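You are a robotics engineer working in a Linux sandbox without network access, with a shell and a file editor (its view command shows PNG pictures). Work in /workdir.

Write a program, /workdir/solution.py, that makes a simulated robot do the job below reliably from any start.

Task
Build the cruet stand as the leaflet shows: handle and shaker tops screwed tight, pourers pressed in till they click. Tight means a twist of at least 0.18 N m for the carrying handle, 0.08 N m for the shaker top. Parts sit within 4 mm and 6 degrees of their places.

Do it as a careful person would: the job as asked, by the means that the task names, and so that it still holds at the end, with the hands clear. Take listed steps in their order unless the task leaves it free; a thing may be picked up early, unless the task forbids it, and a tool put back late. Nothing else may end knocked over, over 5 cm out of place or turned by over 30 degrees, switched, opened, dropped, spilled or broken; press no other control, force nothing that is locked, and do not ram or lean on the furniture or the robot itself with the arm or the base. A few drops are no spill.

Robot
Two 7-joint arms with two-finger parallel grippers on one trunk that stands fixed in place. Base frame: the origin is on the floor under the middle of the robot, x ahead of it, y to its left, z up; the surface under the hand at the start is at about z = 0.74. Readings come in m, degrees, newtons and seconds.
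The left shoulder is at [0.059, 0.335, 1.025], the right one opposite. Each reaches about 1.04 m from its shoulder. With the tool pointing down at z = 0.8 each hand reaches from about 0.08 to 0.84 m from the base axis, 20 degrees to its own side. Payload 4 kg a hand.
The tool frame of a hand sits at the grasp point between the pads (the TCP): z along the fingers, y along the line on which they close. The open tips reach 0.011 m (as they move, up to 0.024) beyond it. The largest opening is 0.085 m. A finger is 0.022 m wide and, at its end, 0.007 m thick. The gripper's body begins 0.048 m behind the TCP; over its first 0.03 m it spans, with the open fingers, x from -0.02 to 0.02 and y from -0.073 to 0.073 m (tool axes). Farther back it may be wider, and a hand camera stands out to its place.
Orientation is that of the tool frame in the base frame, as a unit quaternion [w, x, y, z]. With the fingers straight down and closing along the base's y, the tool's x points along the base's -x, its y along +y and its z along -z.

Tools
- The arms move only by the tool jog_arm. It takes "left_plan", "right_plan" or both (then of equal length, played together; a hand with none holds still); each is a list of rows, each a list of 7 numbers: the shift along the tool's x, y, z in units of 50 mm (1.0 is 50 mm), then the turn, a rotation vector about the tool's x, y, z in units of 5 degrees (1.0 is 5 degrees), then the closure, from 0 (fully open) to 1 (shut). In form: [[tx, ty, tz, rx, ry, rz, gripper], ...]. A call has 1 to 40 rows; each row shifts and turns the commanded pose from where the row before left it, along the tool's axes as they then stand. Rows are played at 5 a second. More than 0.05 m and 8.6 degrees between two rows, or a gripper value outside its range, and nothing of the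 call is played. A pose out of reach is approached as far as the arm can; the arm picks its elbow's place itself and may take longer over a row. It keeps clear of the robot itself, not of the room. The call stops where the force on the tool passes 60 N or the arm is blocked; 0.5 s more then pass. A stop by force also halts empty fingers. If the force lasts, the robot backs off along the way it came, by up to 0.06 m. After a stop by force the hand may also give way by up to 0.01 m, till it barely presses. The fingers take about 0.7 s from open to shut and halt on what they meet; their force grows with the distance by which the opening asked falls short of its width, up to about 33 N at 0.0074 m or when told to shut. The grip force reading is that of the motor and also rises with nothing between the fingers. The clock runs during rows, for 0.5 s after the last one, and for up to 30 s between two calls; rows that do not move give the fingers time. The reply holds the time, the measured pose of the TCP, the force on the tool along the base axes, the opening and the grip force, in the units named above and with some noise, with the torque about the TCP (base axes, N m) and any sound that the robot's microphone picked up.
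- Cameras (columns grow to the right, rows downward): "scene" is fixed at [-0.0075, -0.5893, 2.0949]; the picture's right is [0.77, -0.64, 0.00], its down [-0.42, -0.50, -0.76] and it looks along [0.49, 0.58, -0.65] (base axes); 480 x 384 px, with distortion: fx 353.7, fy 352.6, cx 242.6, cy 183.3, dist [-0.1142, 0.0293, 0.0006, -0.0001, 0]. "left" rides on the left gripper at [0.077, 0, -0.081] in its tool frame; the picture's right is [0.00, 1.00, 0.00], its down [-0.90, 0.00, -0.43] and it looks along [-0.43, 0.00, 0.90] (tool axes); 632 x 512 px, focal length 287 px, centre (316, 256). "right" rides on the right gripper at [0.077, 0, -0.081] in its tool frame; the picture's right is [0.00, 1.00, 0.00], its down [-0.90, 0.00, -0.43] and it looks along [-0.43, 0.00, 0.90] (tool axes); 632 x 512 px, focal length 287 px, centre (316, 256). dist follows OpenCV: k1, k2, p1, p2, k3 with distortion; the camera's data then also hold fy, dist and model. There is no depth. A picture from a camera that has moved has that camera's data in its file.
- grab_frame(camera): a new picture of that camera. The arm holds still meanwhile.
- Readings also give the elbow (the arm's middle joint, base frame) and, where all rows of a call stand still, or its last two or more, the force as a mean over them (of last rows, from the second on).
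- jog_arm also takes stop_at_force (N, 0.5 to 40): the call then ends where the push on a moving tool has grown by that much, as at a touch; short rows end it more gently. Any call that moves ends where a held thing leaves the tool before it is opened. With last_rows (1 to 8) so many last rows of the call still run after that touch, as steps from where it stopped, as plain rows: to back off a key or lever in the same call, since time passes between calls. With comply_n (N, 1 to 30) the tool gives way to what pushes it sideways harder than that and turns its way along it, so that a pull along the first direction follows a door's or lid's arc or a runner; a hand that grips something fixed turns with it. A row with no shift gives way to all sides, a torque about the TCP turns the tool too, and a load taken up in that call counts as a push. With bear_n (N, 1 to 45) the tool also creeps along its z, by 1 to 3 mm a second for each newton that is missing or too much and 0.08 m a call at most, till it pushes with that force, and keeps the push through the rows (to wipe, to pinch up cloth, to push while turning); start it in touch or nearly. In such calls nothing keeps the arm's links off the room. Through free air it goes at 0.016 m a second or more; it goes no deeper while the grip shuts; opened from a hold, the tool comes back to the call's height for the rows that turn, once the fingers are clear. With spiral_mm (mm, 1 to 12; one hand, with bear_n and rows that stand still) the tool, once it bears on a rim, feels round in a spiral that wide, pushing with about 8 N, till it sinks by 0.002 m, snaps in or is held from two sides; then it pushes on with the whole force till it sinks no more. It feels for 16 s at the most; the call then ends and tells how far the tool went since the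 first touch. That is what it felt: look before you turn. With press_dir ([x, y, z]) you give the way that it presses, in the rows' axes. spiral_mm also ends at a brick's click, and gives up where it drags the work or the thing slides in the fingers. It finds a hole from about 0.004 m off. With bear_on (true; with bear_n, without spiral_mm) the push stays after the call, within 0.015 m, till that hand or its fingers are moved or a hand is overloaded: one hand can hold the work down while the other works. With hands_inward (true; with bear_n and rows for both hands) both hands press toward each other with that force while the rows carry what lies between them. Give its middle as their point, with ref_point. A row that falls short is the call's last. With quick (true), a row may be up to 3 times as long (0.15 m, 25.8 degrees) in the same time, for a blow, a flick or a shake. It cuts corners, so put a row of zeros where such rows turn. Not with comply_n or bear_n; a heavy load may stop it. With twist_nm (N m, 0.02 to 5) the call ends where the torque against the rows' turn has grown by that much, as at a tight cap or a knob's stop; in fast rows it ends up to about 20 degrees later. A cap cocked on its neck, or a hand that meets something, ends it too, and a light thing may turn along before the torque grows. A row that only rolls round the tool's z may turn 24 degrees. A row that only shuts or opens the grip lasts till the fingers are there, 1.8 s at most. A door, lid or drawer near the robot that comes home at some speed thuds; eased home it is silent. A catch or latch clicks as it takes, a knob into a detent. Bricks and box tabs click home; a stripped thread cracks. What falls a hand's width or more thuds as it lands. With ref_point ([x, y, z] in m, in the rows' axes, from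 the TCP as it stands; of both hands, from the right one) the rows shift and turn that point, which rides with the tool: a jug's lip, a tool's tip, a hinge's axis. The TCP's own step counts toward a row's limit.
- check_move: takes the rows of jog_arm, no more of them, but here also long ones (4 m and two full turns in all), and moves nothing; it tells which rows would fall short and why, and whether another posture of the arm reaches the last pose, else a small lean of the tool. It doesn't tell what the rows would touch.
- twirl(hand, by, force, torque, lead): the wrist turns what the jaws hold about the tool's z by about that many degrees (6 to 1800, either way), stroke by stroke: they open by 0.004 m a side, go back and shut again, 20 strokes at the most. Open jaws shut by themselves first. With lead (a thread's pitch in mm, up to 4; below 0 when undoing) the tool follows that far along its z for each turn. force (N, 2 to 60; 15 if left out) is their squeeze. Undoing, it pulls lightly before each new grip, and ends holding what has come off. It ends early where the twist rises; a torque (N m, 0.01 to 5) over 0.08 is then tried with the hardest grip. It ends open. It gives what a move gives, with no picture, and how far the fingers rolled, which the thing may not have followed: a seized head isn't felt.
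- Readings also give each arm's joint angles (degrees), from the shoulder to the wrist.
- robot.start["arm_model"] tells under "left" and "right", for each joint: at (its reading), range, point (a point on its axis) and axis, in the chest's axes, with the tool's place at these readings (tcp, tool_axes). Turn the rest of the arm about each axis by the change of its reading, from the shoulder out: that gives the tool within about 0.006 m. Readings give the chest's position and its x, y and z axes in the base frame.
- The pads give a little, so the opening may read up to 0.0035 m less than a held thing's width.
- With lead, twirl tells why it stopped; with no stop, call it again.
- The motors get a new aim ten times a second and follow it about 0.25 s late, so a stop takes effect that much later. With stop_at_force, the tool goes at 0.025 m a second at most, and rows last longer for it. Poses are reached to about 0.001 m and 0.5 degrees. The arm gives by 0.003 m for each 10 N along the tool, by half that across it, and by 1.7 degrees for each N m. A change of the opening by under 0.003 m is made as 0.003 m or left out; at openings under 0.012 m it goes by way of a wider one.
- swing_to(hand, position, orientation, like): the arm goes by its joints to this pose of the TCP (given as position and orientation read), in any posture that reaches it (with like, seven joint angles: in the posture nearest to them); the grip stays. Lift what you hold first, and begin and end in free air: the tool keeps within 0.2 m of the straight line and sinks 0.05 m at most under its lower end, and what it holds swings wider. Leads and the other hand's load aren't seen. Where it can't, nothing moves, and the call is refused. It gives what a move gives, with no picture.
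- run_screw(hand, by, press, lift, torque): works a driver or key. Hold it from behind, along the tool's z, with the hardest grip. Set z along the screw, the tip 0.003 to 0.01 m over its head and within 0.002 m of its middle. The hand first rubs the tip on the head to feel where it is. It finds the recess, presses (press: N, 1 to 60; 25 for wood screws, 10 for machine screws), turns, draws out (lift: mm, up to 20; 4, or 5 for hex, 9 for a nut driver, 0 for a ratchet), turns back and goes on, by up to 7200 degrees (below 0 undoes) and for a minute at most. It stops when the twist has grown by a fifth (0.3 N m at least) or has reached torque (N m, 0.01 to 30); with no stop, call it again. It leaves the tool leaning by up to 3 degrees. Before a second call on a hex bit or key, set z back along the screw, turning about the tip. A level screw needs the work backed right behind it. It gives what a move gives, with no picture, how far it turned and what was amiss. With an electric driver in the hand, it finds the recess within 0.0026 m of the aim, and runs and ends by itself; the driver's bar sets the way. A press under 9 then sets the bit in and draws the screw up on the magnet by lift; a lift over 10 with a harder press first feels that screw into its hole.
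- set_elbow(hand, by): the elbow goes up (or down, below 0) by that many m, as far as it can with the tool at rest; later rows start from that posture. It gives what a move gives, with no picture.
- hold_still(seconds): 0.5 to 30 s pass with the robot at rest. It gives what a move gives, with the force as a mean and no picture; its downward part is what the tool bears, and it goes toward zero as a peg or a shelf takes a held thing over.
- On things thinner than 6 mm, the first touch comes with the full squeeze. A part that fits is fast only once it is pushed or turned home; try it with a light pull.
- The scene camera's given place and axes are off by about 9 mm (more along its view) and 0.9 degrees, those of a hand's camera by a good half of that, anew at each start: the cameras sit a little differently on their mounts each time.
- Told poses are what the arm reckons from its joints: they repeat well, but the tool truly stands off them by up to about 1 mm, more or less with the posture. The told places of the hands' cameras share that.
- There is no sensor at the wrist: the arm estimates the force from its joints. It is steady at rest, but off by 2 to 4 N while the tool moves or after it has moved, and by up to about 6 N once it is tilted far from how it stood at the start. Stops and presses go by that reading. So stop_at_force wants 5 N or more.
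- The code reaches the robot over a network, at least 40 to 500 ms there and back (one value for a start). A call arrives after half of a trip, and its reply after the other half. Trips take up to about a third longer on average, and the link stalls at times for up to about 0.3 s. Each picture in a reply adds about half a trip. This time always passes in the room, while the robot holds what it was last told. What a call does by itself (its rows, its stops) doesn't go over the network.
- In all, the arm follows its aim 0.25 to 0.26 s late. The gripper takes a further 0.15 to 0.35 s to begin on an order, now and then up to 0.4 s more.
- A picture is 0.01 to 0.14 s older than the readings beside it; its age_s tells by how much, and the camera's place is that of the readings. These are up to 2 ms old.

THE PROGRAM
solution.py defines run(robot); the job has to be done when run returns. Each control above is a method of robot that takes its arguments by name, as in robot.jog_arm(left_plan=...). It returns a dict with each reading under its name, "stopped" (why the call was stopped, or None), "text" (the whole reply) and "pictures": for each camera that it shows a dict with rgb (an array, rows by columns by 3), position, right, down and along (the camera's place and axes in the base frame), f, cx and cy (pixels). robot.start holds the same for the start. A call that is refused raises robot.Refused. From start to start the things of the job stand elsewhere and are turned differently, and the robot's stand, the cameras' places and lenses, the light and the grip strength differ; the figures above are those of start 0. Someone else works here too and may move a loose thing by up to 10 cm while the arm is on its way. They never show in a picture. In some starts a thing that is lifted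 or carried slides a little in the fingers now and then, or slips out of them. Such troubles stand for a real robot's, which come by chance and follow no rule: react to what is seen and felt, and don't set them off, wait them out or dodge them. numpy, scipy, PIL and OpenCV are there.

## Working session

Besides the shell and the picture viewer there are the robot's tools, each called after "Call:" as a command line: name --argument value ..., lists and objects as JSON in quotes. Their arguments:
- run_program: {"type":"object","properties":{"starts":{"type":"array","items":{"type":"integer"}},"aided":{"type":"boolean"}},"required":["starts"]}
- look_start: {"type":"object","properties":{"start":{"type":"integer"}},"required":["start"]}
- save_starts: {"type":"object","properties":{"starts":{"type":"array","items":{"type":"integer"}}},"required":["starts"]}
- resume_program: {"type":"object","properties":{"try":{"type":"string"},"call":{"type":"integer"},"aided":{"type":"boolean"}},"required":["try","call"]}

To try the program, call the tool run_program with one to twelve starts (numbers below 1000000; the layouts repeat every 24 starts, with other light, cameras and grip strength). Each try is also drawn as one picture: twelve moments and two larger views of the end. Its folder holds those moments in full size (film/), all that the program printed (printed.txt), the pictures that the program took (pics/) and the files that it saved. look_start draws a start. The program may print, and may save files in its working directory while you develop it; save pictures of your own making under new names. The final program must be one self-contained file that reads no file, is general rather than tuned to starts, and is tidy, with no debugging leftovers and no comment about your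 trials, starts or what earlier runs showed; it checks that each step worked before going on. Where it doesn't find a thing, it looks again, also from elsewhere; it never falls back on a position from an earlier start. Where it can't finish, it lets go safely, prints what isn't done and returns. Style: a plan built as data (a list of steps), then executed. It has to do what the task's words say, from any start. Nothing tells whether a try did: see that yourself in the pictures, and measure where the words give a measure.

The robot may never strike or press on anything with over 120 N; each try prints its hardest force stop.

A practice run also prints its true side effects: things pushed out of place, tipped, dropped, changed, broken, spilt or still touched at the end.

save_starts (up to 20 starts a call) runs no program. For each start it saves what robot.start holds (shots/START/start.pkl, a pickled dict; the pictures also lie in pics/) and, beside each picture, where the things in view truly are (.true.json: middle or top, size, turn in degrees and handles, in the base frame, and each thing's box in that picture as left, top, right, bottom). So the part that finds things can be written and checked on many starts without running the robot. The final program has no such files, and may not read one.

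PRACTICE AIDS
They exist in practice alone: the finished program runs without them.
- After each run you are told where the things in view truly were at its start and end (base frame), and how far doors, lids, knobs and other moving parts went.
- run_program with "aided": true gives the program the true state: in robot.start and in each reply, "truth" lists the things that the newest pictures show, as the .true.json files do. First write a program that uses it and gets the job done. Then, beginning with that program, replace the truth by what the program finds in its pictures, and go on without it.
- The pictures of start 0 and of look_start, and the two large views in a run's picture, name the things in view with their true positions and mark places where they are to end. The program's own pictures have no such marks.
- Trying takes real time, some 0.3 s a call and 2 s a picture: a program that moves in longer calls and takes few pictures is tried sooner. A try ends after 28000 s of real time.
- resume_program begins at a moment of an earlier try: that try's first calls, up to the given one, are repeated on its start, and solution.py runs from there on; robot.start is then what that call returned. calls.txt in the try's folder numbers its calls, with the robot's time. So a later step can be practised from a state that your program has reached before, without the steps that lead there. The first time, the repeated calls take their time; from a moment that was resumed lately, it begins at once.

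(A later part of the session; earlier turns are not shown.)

View /workdir/v/a.png

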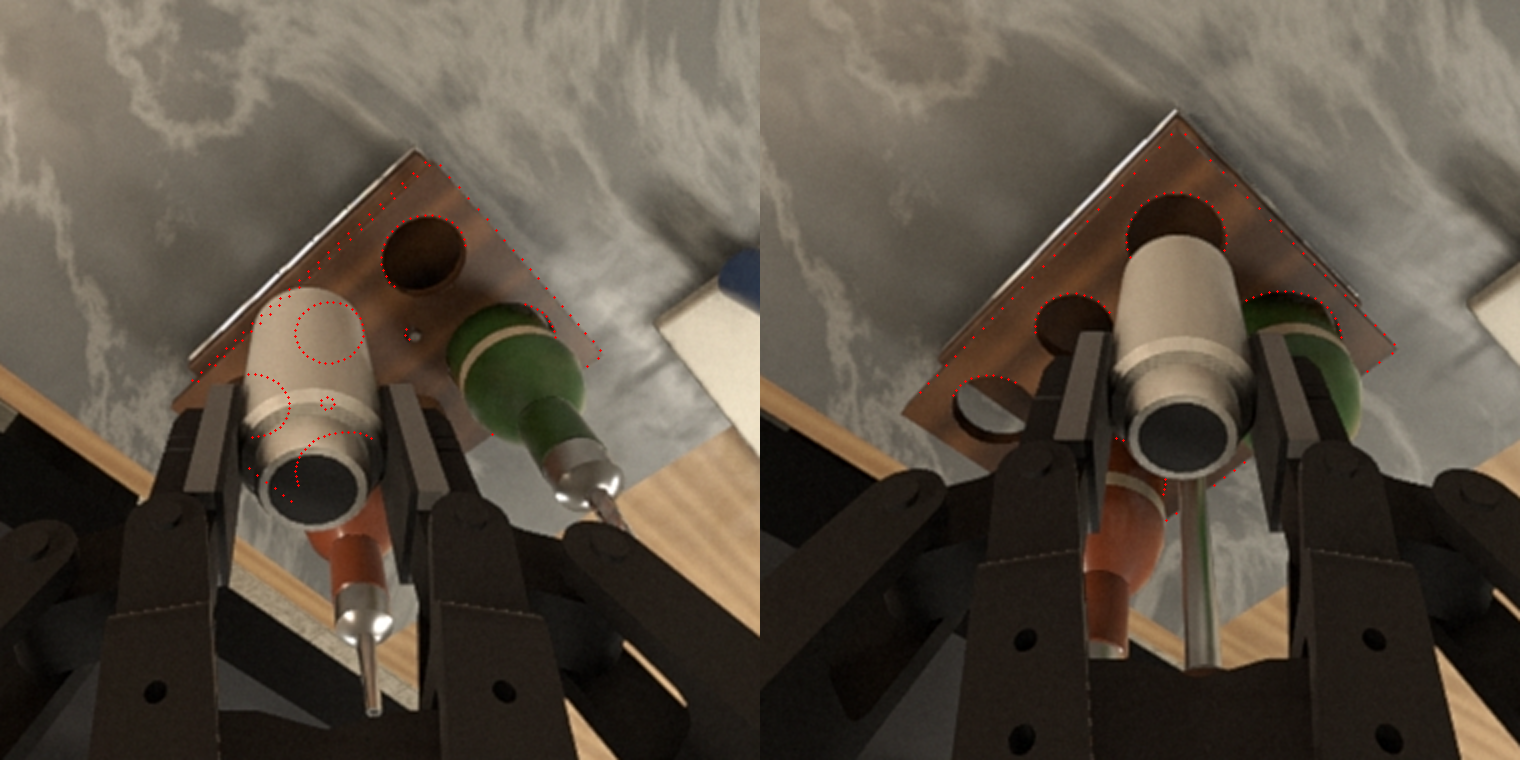

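```bash
cd /workdir && wc -l src/*.py && cat src/e_job.py
```

```text
  324 src/a_shapes.py
  442 src/b_vision.py
  173 src/c_arms.py
  269 src/d_plan.py
  608 src/e_job.py
 1816 total


# ---------------------------------------------------------------- the job

@dataclass
class Seat:
    """Where a part belongs in the frame of its host. It meets the rim when it is entry above that
    and rests loose above it till it is fastened; it is in when it stops less than short of there (mm)."""
    kind: str
    host: str
    place: tuple
    entry: float
    short: float
    loose: float = 0


SEATS = {
    "rail": Seat("rail", "stand", (0, 0, 44), 24, 3),
    "handle": Seat("handle", "rail", (0, 26, 8), 16, 7, 5),
    "oil cruet": Seat("oil cruet", "rail", (-48, 26, -28), 36, 10),
    "vinegar cruet": Seat("vinegar cruet", "rail", (48, 26, -28), 36, 10),
    "oil pourer": Seat("pourer", "oil cruet", (0, 0, 100), 12, 5, 2),
    "vinegar pourer": Seat("pourer", "vinegar cruet", (0, 0, 100), 12, 5, 2),
    "salt shaker": Seat("salt shaker", "rail", (-52, -33, -28), 36, 10),
    "pepper shaker": Seat("pepper shaker", "rail", (52, -33, -28), 36, 10),
    "salt top": Seat("top", "salt shaker", (0, 0, 58.5), 7.5, 1.2, 5),
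    "pepper top": Seat("top", "pepper shaker", (0, 0, 58.5), 7.5, 1.2, 5),
    "toothpick pot": Seat("pot", "rail", (0, -35, -28), 36, 10),
}
STOCK = list(CUES) + ["top", "pourer"]
WHOLE_TABLE = NEAR_CORNER, (0.96, 0.55)
AREAS = {"red board": WHOLE_TABLE, "white board": WHOLE_TABLE, "leaflet": ((0.6, -0.5), (1.1, 0.5))}
# The left hand's poses for a survey (x, y, z, yaw, lean); the right hand mirrors them.
SURVEY = [(0.45, 0.28, 1.03, 12, 0), (0.66, 0.30, 1.02, 12, 8), (0.60, 0.08, 1.02, 10, 5), (0.62, 0.16, 1.0, 90, 0),
          (0.66, 0.38, 1.0, 90, 0), (0.48, 0.12, 1.0, 180, 0), (0.58, 0.06, 1.0, 270, 0), (0.64, 0.28, 1.0, 270, 0)]
SECOND_SURVEY = [(0.70, 0.42, 0.98, 30, 20), (0.68, 0.18, 0.98, 30, 15), (0.42, 0.36, 0.98, 120, -15),
                 (0.60, 0.32, 0.98, 150, -15), (0.56, 0.12, 0.98, 200, -15), (0.40, 0.14, 1.0, 230, -15)]
# For each attempt at a seat: how much better the pictures must show the part slid in the fingers
# than not, and the rings (radius in mm, count) on which the way in is felt for.
ATTEMPTS = [(0.28, [(0, 1), (1.7, 6)]), (0.05, [(0, 1), (1.7, 6), (3.3, 12)]), (0.15, [(0, 1), (1.7, 6), (3.3, 12)])]
CONFIRMED, SEATED = 0.7, 0.9
TRIES = 5


def backed(tool):
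    return tool.shifted(-BACK * tool.z)


def grip_from_above(kind):
    return next(grip for grip in grips(kind) if grip.lean == 0)


class Job:
    def __init__(self, robot):
        self.robot, self.room, self.placed, self.lost = robot, Room(), {}, []
        self.arms = [Arm(robot, "left"), Arm(robot, "right")]

    # -------- getting about

    def check_hold(self, arm):
        if arm.held and arm.width < max(arm.grip.width / 2, arm.grip.width - 7 * MM):
            arm.stay(4)
            if arm.width < 2 * MM:
                self.lost.append(arm.held)
                arm.held = None
            raise Trouble("it slipped from the fingers")

    def check_arrival(self, arm, pose, stopped):
        self.check_hold(arm)
        distance, degrees = arm.pose.gap(pose)
        if distance > 0.008 or degrees > 4:
            raise Trouble(f"the {arm.side} arm falls short: {stopped}")

    def go(self, arm, pose, stride=0.04):
        distance, degrees = arm.pose.gap(pose)
        if distance > 1.5 * MM or degrees > 1:
            self.check_arrival(arm, pose, arm.move(pose, stride))

    def travel(self, arm, goal):
        for other in self.arms:
            if other is not arm and goal is not arm.rest and other.pose.gap(other.rest)[0] > 0.02:
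                self.travel(other, other.rest)
        routes = (self.room.route(arm, arm.pose, goal, arm.balls(), arm.held, berth) for berth in (BERTH, BERTH / 2))
        if (legs := next(filter(None, routes), None)) is None:
            raise Trouble(f"the {arm.side} arm finds no clear way")
        for i, pose in enumerate(legs):
            if i == 1:
                self.check_arrival(arm, pose, arm.swing(pose))
            else:
                self.go(arm, pose, 0.03 if arm.held else 0.045)

    # -------- looking

    def sweep(self, poses):
        views = []
        for arm in self.arms:
            for x, y, z, yaw, lean in poses:
                self.travel(arm, Pose(np.array([x, arm.sign * y, z]), pointing(arm.sign * yaw, lean)))
                views.append(arm.look())
        return views

    def look_round(self, point, count=5):
        """Pictures of a point from well above, from directions as unlike as the arm can reach."""
        arm = min(self.arms, key=lambda arm: length(point - arm.shoulder))
        R = np.array([pointing(yaw, lean) for lean in (-22, 0, 20) for yaw in SPINS[::2]])
        tools = Pose(point - R @ (CAMERA + 0.3 * GAZE), R)
        tools = tools[(arm.slack(tools) > 3) & (self.room.gaps(tools, arm.balls(), None).min(1) > 0.025)]
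        chosen, gazes, views = [0], tools.R @ GAZE, []
        for _ in range(min(count, len(gazes)) - 1):
            chosen.append(length(gazes[:, None] - gazes[chosen]).min(1).argmax())
        for i in sorted(chosen[:len(gazes)], key=lambda i: arm.joints(tools[i])[6]):
            self.travel(arm, tools[i])
            views.append(arm.look())
        return views

    def beside(self, arm, hover, away):
        """A pose for a second picture: to one side of the hover and farther off, if the arm can."""
        poses = hover.shifted(np.array([far * away + side * hover.R[:, 1]
                                        for far, side in product((0.04, 0), (0.05, -0.05, 0))]))
        costs = self.room.crowding(poses, arm.balls(), arm.held, FAR) + [0, 0, 0.5, 0.5, 0.5, 3]
        costs[arm.slack(poses) < 0] = np.inf
        return poses[costs.argmin()] if costs.min() < np.inf else hover

    def search(self, kind, ignored=(), near=None, lenience=0):
        """Finds a thing anew: round where it was, else wherever a sweep shows something like it.
        Neighbours that turn out to have been knocked count as lost."""
        views, boards = [], self.room.round_the_boards()
        for more, area in ((SURVEY, boards), ([], boards), (SECOND_SURVEY, boards), ([], WHOLE_TABLE),
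                           ([], WHOLE_TABLE), ([], None)):
            if near is not None:
                close = self.look_round(np.r_[near[:2], TABLE + 0.03])
                self.lost += [thing for thing in self.neighbours(np.r_[near[:2], TABLE], 0.13)
                              if thing not in self.lost and self.missing(thing, close)]
                views += close
                others = self.room.without(*self.lost, *ignored)
                if found := views and find(kind, (near[:2] - 0.17, near[:2] + 0.17), views, others, lenience):
                    return found
            views += self.sweep(more)
            hint = area and find(kind, area, views, self.room.without(*self.lost, *ignored), lenience + 0.4)
            near, lenience = hint.middle if hint else None, lenience + 0.04
        raise Trouble(f"the {kind} is not to be seen")

    def missing(self, thing, views):
        """Whether the views show the thing's place, and the thing not in it."""
        others = self.room.without(thing, *self.lost)
        return len(best_views(thing, views, others)) > 1 and judge(thing, views, others)[0] < CONFIRMED - 0.1

    def find_lost(self):
        """Finds what has fallen or been moved; the stand is found with all that sits in it."""
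        for _ in range(len(STOCK)):
            if not self.lost:
                return
            thing, built, lenience = self.lost[0], [], 0
            if thing in self.placed.values():
                built, lenience = list(self.placed.values()), 0.4
            sought = built[:2][-1] if built else thing
            self.adopt(sought, self.search(sought.kind, built, sought.middle, lenience).pose)
            self.lost = [other for other in self.lost if other is not thing]

    def confirm(self, thing, views):
        """Fits a thing that should be where it was last seen; tells whether it is, in the newest
        view too."""
        others = self.room.without(thing)
        mark, fit = refit(thing, views, others, leeway_of(thing))
        if thing.lies:
            rest = refit(at_rest(thing, others), views, others, (8, 8, 0.3, 0.1, 0.3, 6), frame(UP, thing.pose.z))
            fit = rest[1] if rest[0] > mark - 0.22 else fit
            mark = max(mark, rest[0])
        newest = best_views(fit, views[-1:], others)
        if mark < CONFIRMED or newest and judge(fit, newest, others, (0.3,) * 6)[0] < CONFIRMED - 0.25:
            return False
        self.adopt(thing, right_way_round(fit, views, others).pose)
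        return True

    def adopt(self, thing, pose):
        """Gives a thing its new pose; the stand takes along what sits in it."""
        if isinstance(thing.shape, Lathe):
            thing.pose = Pose(pose.p, frame(pose.z, thing.pose.R[:, 0]))
            return
        change = pose @ thing.pose.inverse()
        for part in self.placed.values() if thing in self.placed.values() else [thing]:
            part.pose = change @ part.pose

    def see_in_hand(self, arm, views, margin):
        """Measures how the held thing sits between the fingers, where it may have slid or swung."""
        thing, axes = arm.held, arm.pose.R
        roll = 2 if isinstance(thing.shape, Slab) else 0.3
        mark, fit = judge(thing, views, [], (0.6, 0.3, 0.6, 0.3, 0.6, roll), axes)
        slid = jiggle(thing, views, (1.5, 0.3, 7, 0.3, 3, roll), axes)
        slid_mark, slid = judge(slid, views, [], (1.5, 0.3, 9, 0.3, 3, roll), axes, thing)
        self.adopt(thing, (slid if slid_mark > mark + margin else fit).pose)
        arm.in_hand = arm.pose.inverse() @ thing.pose

    # -------- taking and putting

    def home_in(self, thing, make_plan):
        """Plans, brings the hand over the thing, and checks there that the plan still fits."""
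        for _ in range(5):
            self.find_lost()
            way = make_plan()
            if way is None:
                self.lost.append(thing)
                raise Trouble(f"no way to get at the {thing.kind}")
            arm, thing.pose = way.arm, way.start
            hover = backed(way.start @ way.grip.hold)
            self.travel(arm, self.beside(arm, hover, -hover.z))
            arm.open(way.grip.opening)
            views = [arm.look()]
            self.travel(arm, hover)
            if not self.confirm(thing, views + [arm.look()]):
                self.lost.append(thing)
                continue
            distance, degrees = thing.pose.gap(way.start)
            if distance < 0.008 and degrees < 8 and rate(self.room, arm, thing, way.grip, stack([thing.pose]), LIFT) < np.inf:
                return way
        raise Trouble(f"the {thing.kind} is never where it was seen")

    def reach(self, arm, tool):
        self.go(arm, backed(tool))
        arm.settle(backed(tool))
        if arm.feel(tool, 0.005, 8) > 2.5 * MM:
            raise Trouble("something is in the fingers' way")
        arm.settle(tool)

    def grasp(self, arm, grip):
        arm.shut()
        if abs(arm.width + MM - grip.width) > 4.5 * MM:
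            raise Trouble("the fingers did not close on it")

    def let_go(self, arm, opening):
        arm.open(opening)
        self.go(arm, backed(arm.pose), stride=0.012)

    def roll(self, thing, way):
        arm, tool = way.arm, thing.pose @ way.grip.hold
        along = way.end.p - way.start.p
        self.reach(arm, tool.shifted(2 * MM * UP))
        arm.move(tool.shifted(-MM * UP), 0.002)
        arm.move(arm.pose.shifted(2 * along), 0.002, bear_n=6)
        arm.move(arm.pose.shifted(0.008 * UP), 0.002)
        self.go(arm, backed(arm.pose))
        thing.pose = thing.pose.shifted(along)

    def seat_pose(self, name, loose=False):
        seat = SEATS[name]
        host = self.placed[seat.host].pose
        return Pose(host @ ((seat.place + loose * seat.loose * UP) * MM), host.R if seat.kind == "rail" else np.eye(3))

    def plan(self, thing, name=None):
        """A way to the named seat, else onto the free table, else to roll the thing free; or None."""
        goals = table_goals(self.room, self.arms, thing)
        if name:
            entry = (SEATS[name].entry - SEATS[name].loose) * MM
            goals.insert(0, Goal([self.seat_pose(name, loose=True)], [0], entry, 20, name))
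        way = plan_transfer(self.room, self.arms, thing, goals)
        if thing.lies and (way is None or way.grip.opening - way.grip.width < 7 * MM):
            return plan_roll(self.room, self.arms, thing) or way
        return way

    def neighbours(self, point, within):
        """The loose small parts round a point, the nearest first."""
        ranged = sorted(self.room.without(*self.placed.values()), key=lambda thing: length(thing.middle - point))
        return [thing for thing in ranged if isinstance(thing.shape, Lathe) and length(thing.middle - point) < within]

    def obstacle(self, thing):
        """A neighbour that can be put aside to let the hands at the thing, or None."""
        def helps(other):
            room = Room(self.room.without(other), self.room.sides)
            return plan_transfer(room, self.arms, thing, table_goals(room, self.arms, thing))

        movable = [other for other in self.neighbours(thing.middle, 0.25)[:6] if other is not thing and self.plan(other)]
        close = [other for other in movable if length(other.middle - thing.middle) < 0.1]
        return next(filter(helps, movable), close[0] if close else None)

    def transfer(self, thing, name=None):
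        """Brings the thing one stage nearer to the named seat, or else onto the free table.
        Tells whether it has arrived."""
        def make_plan():
            for _ in range(3):
                if (way := self.plan(thing, name)) or not (other := self.obstacle(thing)):
                    return way
                self.bring(other)
            return None

        way = self.home_in(thing, make_plan)
        if way.goal is None:
            self.roll(thing, way)
            return False
        arm, tool = way.arm, thing.pose @ way.grip.hold
        try:
            self.reach(arm, tool)
            self.grasp(arm, way.grip)
        except Trouble:
            self.lost.append(thing)
            raise
        arm.hold(thing, way.grip)
        self.go(arm, tool.shifted(LIFT * UP), stride=0.01)
        self.put(way)
        return way.goal.seat == name

    def put(self, way):
        """Carries the held thing to the way's end, lowers it by touch and lets go."""
        arm, goal, thing = way.arm, way.goal, way.arm.held
        for attempt, (margin, rings) in enumerate(ATTEMPTS):
            tool = self.aim(way, margin)
            above = tool.shifted((goal.entry + 0.008) * UP)
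            self.go(arm, above, stride=0.012)
            if self.lower(arm, tool, rings, (SEATS[goal.seat].short + attempt) * MM if goal.seat else np.inf):
                if not goal.seat and way.end.z[2] > 0.9:
                    thing.pose = Pose(np.r_[thing.pose.p[:2], TABLE], frame(UP, thing.pose.R[:, 0]))
                self.let_go(arm, way.grip.opening)
                return
            self.go(arm, Pose(np.r_[arm.pose.p[:2], above.p[2]], tool.R), stride=0.006)
        raise Trouble("it does not go in")

    def lower(self, arm, tool, rings, short):
        """Feels downward at the tool's pose and round it, till the held thing sinks far enough."""
        for radius, count in rings:
            for offset in turn(UP, np.arange(count) * 360 / count) @ X * radius * MM:
                arm.settle(Pose(np.r_[tool.p[:2], arm.pose.p[2]] + offset, tool.R))
                arm.feel(tool.shifted(offset - 0.008 * UP), 0.002, 6)
                self.check_hold(arm)
                if arm.pose.p[2] - tool.p[2] < short:
                    return True
                arm.move(arm.pose.shifted(4 * MM * UP), 0.004)
        return False

    def aim(self, way, margin):
        """Hovers over the way's end; tells from the pictures where the tool has to go."""
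        arm, goal, end, views, tools = way.arm, way.goal, way.end, [], []
        hover = (end @ arm.in_hand.inverse()).shifted((goal.entry + HOVER) * UP)
        for pose in [self.beside(arm, hover, UP), hover] if goal.seat else [hover]:
            self.travel(arm, pose)
            views.append(arm.look())
            tools.append(arm.pose)
        if goal.seat:
            host = self.placed[SEATS[goal.seat].host]
            if not self.confirm(host, views):
                self.lost.append(host)
                raise Trouble("the stand is not where it was")
            seat = self.seat_pose(goal.seat, loose=True)
            end = seat if isinstance(arm.held.shape, Slab) else Pose(seat.p, end.R)
        views[0].carry(arm.pose @ tools[0].inverse())
        self.see_in_hand(arm, views, margin)
        return end @ arm.in_hand.inverse()

    def loose(self, kind):
        """A thing of this kind that is not built in yet."""
        self.find_lost()
        spare = [thing for thing in self.room.without(*self.placed.values()) if thing.kind == kind]
        if not spare:
            spare = [self.search(kind)]
            self.room.things += spare
        return min(spare, key=lambda thing: thing.lies + thing.middle[0])

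    def bring(self, thing, name=None):
        if not any(self.transfer(thing, name) for _ in range(8)):
            raise Trouble(f"the {thing.kind} does not get any nearer")

    def uncover(self, thing):
        """Puts aside what leans or lies on the thing."""
        for other in self.room.without(thing, *self.placed.values()):
            below = other.pose @ other.shape.around - np.multiply.outer([[0.008], [0.016], [0.024]], UP)
            if isinstance(other.shape, Lathe) and thing.distance(below).min() < -3 * MM:
                self.bring(other)

    def sits(self, thing, name, views):
        """Whether the pictures show the thing in its seat; if so it counts as built in."""
        seated, others = Thing(thing.kind, self.seat_pose(name, loose=True)), self.room.without(thing)
        mark, fit = refit(seated, views, others, (3, 3, 5, 2, 2, 2))
        fit = right_way_round(fit, views, others)
        if mark < SEATED or length(fit.middle - seated.middle) > 5 * MM or angle(fit.pose.z, UP) > 6:
            return False
        thing.pose, self.placed[name] = seated.pose, thing
        self.lost = [other for other in self.lost if other is not thing]
        return True

    def found_seated(self, thing, name):
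        """Looks from all sides whether the thing is in its seat."""
        views = self.look_round(self.seat_pose(name) @ thing.shape.middle)
        self.confirm(self.placed.get("rail", self.placed["stand"]), views)
        return self.sits(thing, name, views)

    def hover_over(self, thing, grip):
        """Brings a hand over a part in the stand, straight above it, at the roomiest angle."""
        def make_plan():
            poses = thing.pose.spun(SPINS)
            ways = [Transfer(cost + length(arm.pose.p - thing.middle), arm, grip, poses[i], None, None)
                    for arm in self.arms for i, cost in enumerate(rate(self.room, arm, thing, grip, poses, LIFT))
                    if cost < np.inf]
            return min(ways, key=lambda way: way.cost, default=None)
        return self.home_in(thing, make_plan).arm

    def height_above(self, arm, thing, seat):
        """Feels with the shut fingertips how far the thing under the hand stands above its seat."""
        touch = Pose(np.r_[thing.pose.p[:2], seat.p[2] + thing.shape.height + fingertip(0)], arm.pose.R)
        self.go(arm, touch.shifted(0.012 * UP), stride=0.012)
        arm.shut()
        arm.feel(touch.shifted(-0.005 * UP), 0.002, 5)
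        height = arm.pose.p[2] - touch.p[2]
        self.go(arm, touch.shifted(0.012 * UP), stride=0.012)
        return height

    def longest_stroke(self, top, grip, seat):
        """The arm that has most room to turn a shaker top, the top's angle to begin at, and the degrees."""
        spins, runs = np.arange(0, 360, 5.0), []
        for arm in self.arms:
            tools = seat.spun(-spins) @ grip.hold
            slack = arm.slack(tools)
            free = (slack > 5) & (self.room.gaps(tools, grip.balls, top).min(1) > 2 * MM)
            runs += [(np.argmin(np.r_[np.roll(free, -i)[:20], False]), slack[i], i, arm) for i in range(len(spins))]
        count, _, first, arm = max(runs, key=lambda run: run[:2])
        if count < 5:
            raise Trouble("there is no room to turn it")
        return arm, seat.spun(-spins[first]).R, 5.0 * (count - 1)

    def stroke(self, arm, tool, grip, degrees, press):
        """Grips at the tool's pose, presses and turns, lets go and turns back."""
        arm.settle(tool)
        self.grasp(arm, grip)
        arm.stay(3, bear_n=press)
        arm.move(arm.pose.spun(degrees), bear_n=press)
        arm.move(arm.pose.shifted(press * GIVE * UP))
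        arm.open(grip.opening)
        arm.move(tool)

    # -------- the steps

    def survey(self, _):
        for arm in self.arms[::-1]:
            arm.swing(arm.rest)
        views = self.sweep(SURVEY)
        for arm, own in zip(self.arms, (views[:len(SURVEY)], views[len(SURVEY):])):
            arm.camera = calibrate(own)
            for view in own:
                view.adopt(arm.camera)
        self.room.things, missing = [], list(STOCK)
        for more in ([], SECOND_SURVEY):
            views += self.sweep(more) if missing else []
            for kind in list(missing):
                area = AREAS.get(kind) or (self.room.round_the_boards() if self.room.things else WHOLE_TABLE)
                if thing := find(kind, area, views, self.room.things):
                    self.room.things.append(thing)
                    missing.remove(kind)
        if {"red board", "white board", "leaflet", "stand"} & set(missing):
            raise Trouble("not to be seen: " + ", ".join(missing))
        across = np.concatenate([(thing.pose @ thing.shape.around)[:, 1] for thing in self.room.things])
        self.room.sides = across.min() - 0.06, across.max() + 0.06

    def draw_near(self, name):
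        stand = self.loose(name)
        self.uncover(stand)
        self.bring(stand)
        if not self.confirm(stand, self.look_round(stand.middle, 3)):
            self.lost.append(stand)
            raise Trouble("the stand is not where it was put")
        self.placed[name] = stand

    def set_in(self, name):
        kind, seat = SEATS[name].kind, self.seat_pose(name)
        fallen = [thing for thing in self.lost if thing.kind == kind and length((thing.middle - seat.p)[:2]) < 0.1]
        if fallen and fallen[0] not in self.placed.values() and self.found_seated(fallen[0], name):
            return
        thing = self.loose(kind)
        self.uncover(thing)
        for arm in self.arms:
            arm.heard = ""
        self.bring(thing, name)
        arm = min(self.arms, key=lambda arm: length(arm.pose.p - thing.middle))
        views = [arm.look()]
        self.travel(arm, self.beside(arm, arm.pose, UP))
        if not self.sits(thing, name, views + [arm.look()]) and not self.found_seated(thing, name):
            self.lost.append(thing)
            raise Trouble("it does not sit in its place")

    def screw_handle(self, name):
        handle, grip, stopped = self.placed[name], grip_from_above("handle"), None
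        arm = self.hover_over(handle, grip)
        self.reach(arm, handle.pose @ grip.hold)
        for _ in range(3):
            stopped = stopped or arm.note(self.robot.twirl(hand=arm.side, by=900, force=30, torque=0.26, lead=1.25))
        arm.open(grip.opening)
        height = self.height_above(arm, handle, self.seat_pose(name))
        self.go(arm, backed(arm.pose))
        if "rose to the torque" not in str(stopped) or height > 3 * MM:
            raise Trouble("it is not screwed tight")
        handle.pose, rail = self.seat_pose(name), self.placed["rail"]
        if not self.confirm(rail, self.look_round(rail.middle, 3)):
            self.lost.append(rail)

    def press_pourer(self, name):
        def clicked():
            return any(sound in arm.heard for arm in self.arms for sound in ("snap", "click"))

        pourer = self.placed[name]
        grip = Grip(Pose((0.030 + fingertip(0.008)) * UP, DOWN), 0.008, 0.02, 0, 0)
        arm = self.hover_over(pourer, grip)
        tool = pourer.pose @ grip.hold
        self.reach(arm, tool)
        arm.open(0.009)
        arm.move(tool.shifted(-0.04 * UP), 0.002, stop_at_force=40)
        if not clicked():
            arm.stay(10, bear_n=45)
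        arm.move(tool, 0.004)
        self.let_go(arm, grip.opening)
        if not clicked():
            raise Trouble("it did not click")
        pourer.pose = self.seat_pose(name)

    def screw_top(self, name):
        """The shaker turns freely in its hole, so the hand presses it onto the stand while it turns
        the top: under 15 N it holds about 0.2 N m before it turns along. The top is tight once
        more turning brings it no lower."""
        top, grip, seat = self.placed[name], grip_from_above("top"), self.seat_pose(name)
        arm, axes, degrees = self.longest_stroke(top, grip, seat)
        self.home_in(top, lambda: Transfer(0, arm, grip, Pose(top.pose.p, axes), None, None))
        run_down = [(degrees, 8)] * int(np.ceil(720 / degrees))
        tighten = [(degrees, 10)] * int(np.ceil(140 / degrees)) + [(min(degrees, 30), 15)] * 3
        heights = [self.height_above(arm, top, seat)]
        for strokes in [run_down] + 4 * [tighten]:
            arm.open(grip.opening)
            for i, (by, press) in enumerate(strokes):
                rise = np.clip(heights[-1] - 2.5 * MM * i * degrees / 360, 0, 5 * MM)
                tool = Pose(np.r_[top.pose.p[:2], seat.p[2] + rise + 1.5 * MM], axes) @ grip.hold
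                if not i:
                    self.go(arm, tool, stride=0.006)
                self.stroke(arm, tool, grip, by, press)
            heights.append(self.height_above(arm, top, seat))
            if strokes is tighten and heights[-2] - heights[-1] < 0.6 * MM:
                break
        self.go(arm, backed(arm.pose))
        if heights[-1] > 2.5 * MM or heights[-2] - heights[-1] > 0.6 * MM:
            raise Trouble("it is not screwed tight")
        top.pose = Pose(np.r_[top.pose.p[:2], seat.p[2]])

    def stand_back(self, _):
        """Takes both hands high and out to the sides, the right one with the work in view."""
        self.travel(self.arms[1], Pose(np.array([0.42, -0.36, 1.08]), pointing(90, 15)))

    # -------- when a step goes wrong

    def set_down(self, arm):
        """Puts what the hand holds on the free table."""
        thing = arm.held
        self.go(arm, arm.pose.shifted(max(0, TABLE + 0.06 - thing.pose.p[2]) * UP), stride=0.01)
        way = plan_put(self.room, thing, [(0, arm, arm.grip, thing.pose)], table_goals(self.room, self.arms, thing))
        if way is None:
            raise Trouble(f"no place to put the {thing.kind} down")
        self.put(way)

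    def free_hand(self, arm):
        """Empties the hand and draws it back. What can't be carried off is lowered where it is."""
        if arm.held:
            with suppress(Trouble, self.robot.Refused):
                self.set_down(arm)
                return
        if arm.held:
            self.lost.append(arm.held)
            arm.feel(arm.pose.shifted(max(0.4 - arm.pose.p[0], 0) * X), 0.005, 8)
            arm.feel(arm.pose.shifted((TABLE - arm.pose.p[2]) * UP), 0.004, 6)
        if arm.closure == 1 and arm.width > 2 * MM:
            arm.open(arm.width + 0.01)
        if arm.pose.p[2] < OVERHEAD + 0.03:
            arm.move(backed(arm.pose), 0.012)

    def perform(self, action, name):
        """Tries a step till it works; tells whether it did."""
        for _ in range(TRIES):
            try:
                action(self, name)
                return True
            except (Trouble, self.robot.Refused) as trouble:
                print(f"{name}: {trouble}")
            for arm in self.arms:
                with suppress(Trouble, self.robot.Refused):
                    self.free_hand(arm)
        return False


PLAN = [
    (Job.survey, "table"),
    (Job.draw_near, "stand"),
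    (Job.set_in, "rail"),
    (Job.set_in, "handle"),
    (Job.screw_handle, "handle"),
    (Job.set_in, "oil cruet"),
    (Job.set_in, "vinegar cruet"),
    (Job.set_in, "oil pourer"),
    (Job.press_pourer, "oil pourer"),
    (Job.set_in, "vinegar pourer"),
    (Job.press_pourer, "vinegar pourer"),
    (Job.set_in, "salt shaker"),
    (Job.set_in, "pepper shaker"),
    (Job.set_in, "salt top"),
    (Job.screw_top, "salt top"),
    (Job.set_in, "pepper top"),
    (Job.screw_top, "pepper top"),
    (Job.set_in, "toothpick pot"),
]


def run(robot):
    job, left = Job(robot), list(PLAN)
    while left and job.perform(*left[0]):
        left.pop(0)
    job.perform(Job.stand_back, "arms")
    undone = [f"{action.__name__.replace('_', ' ')} ({name})" for action, name in left]
    print("Not done: " + ", ".join(undone) if undone else "The cruet stand is built.")
```

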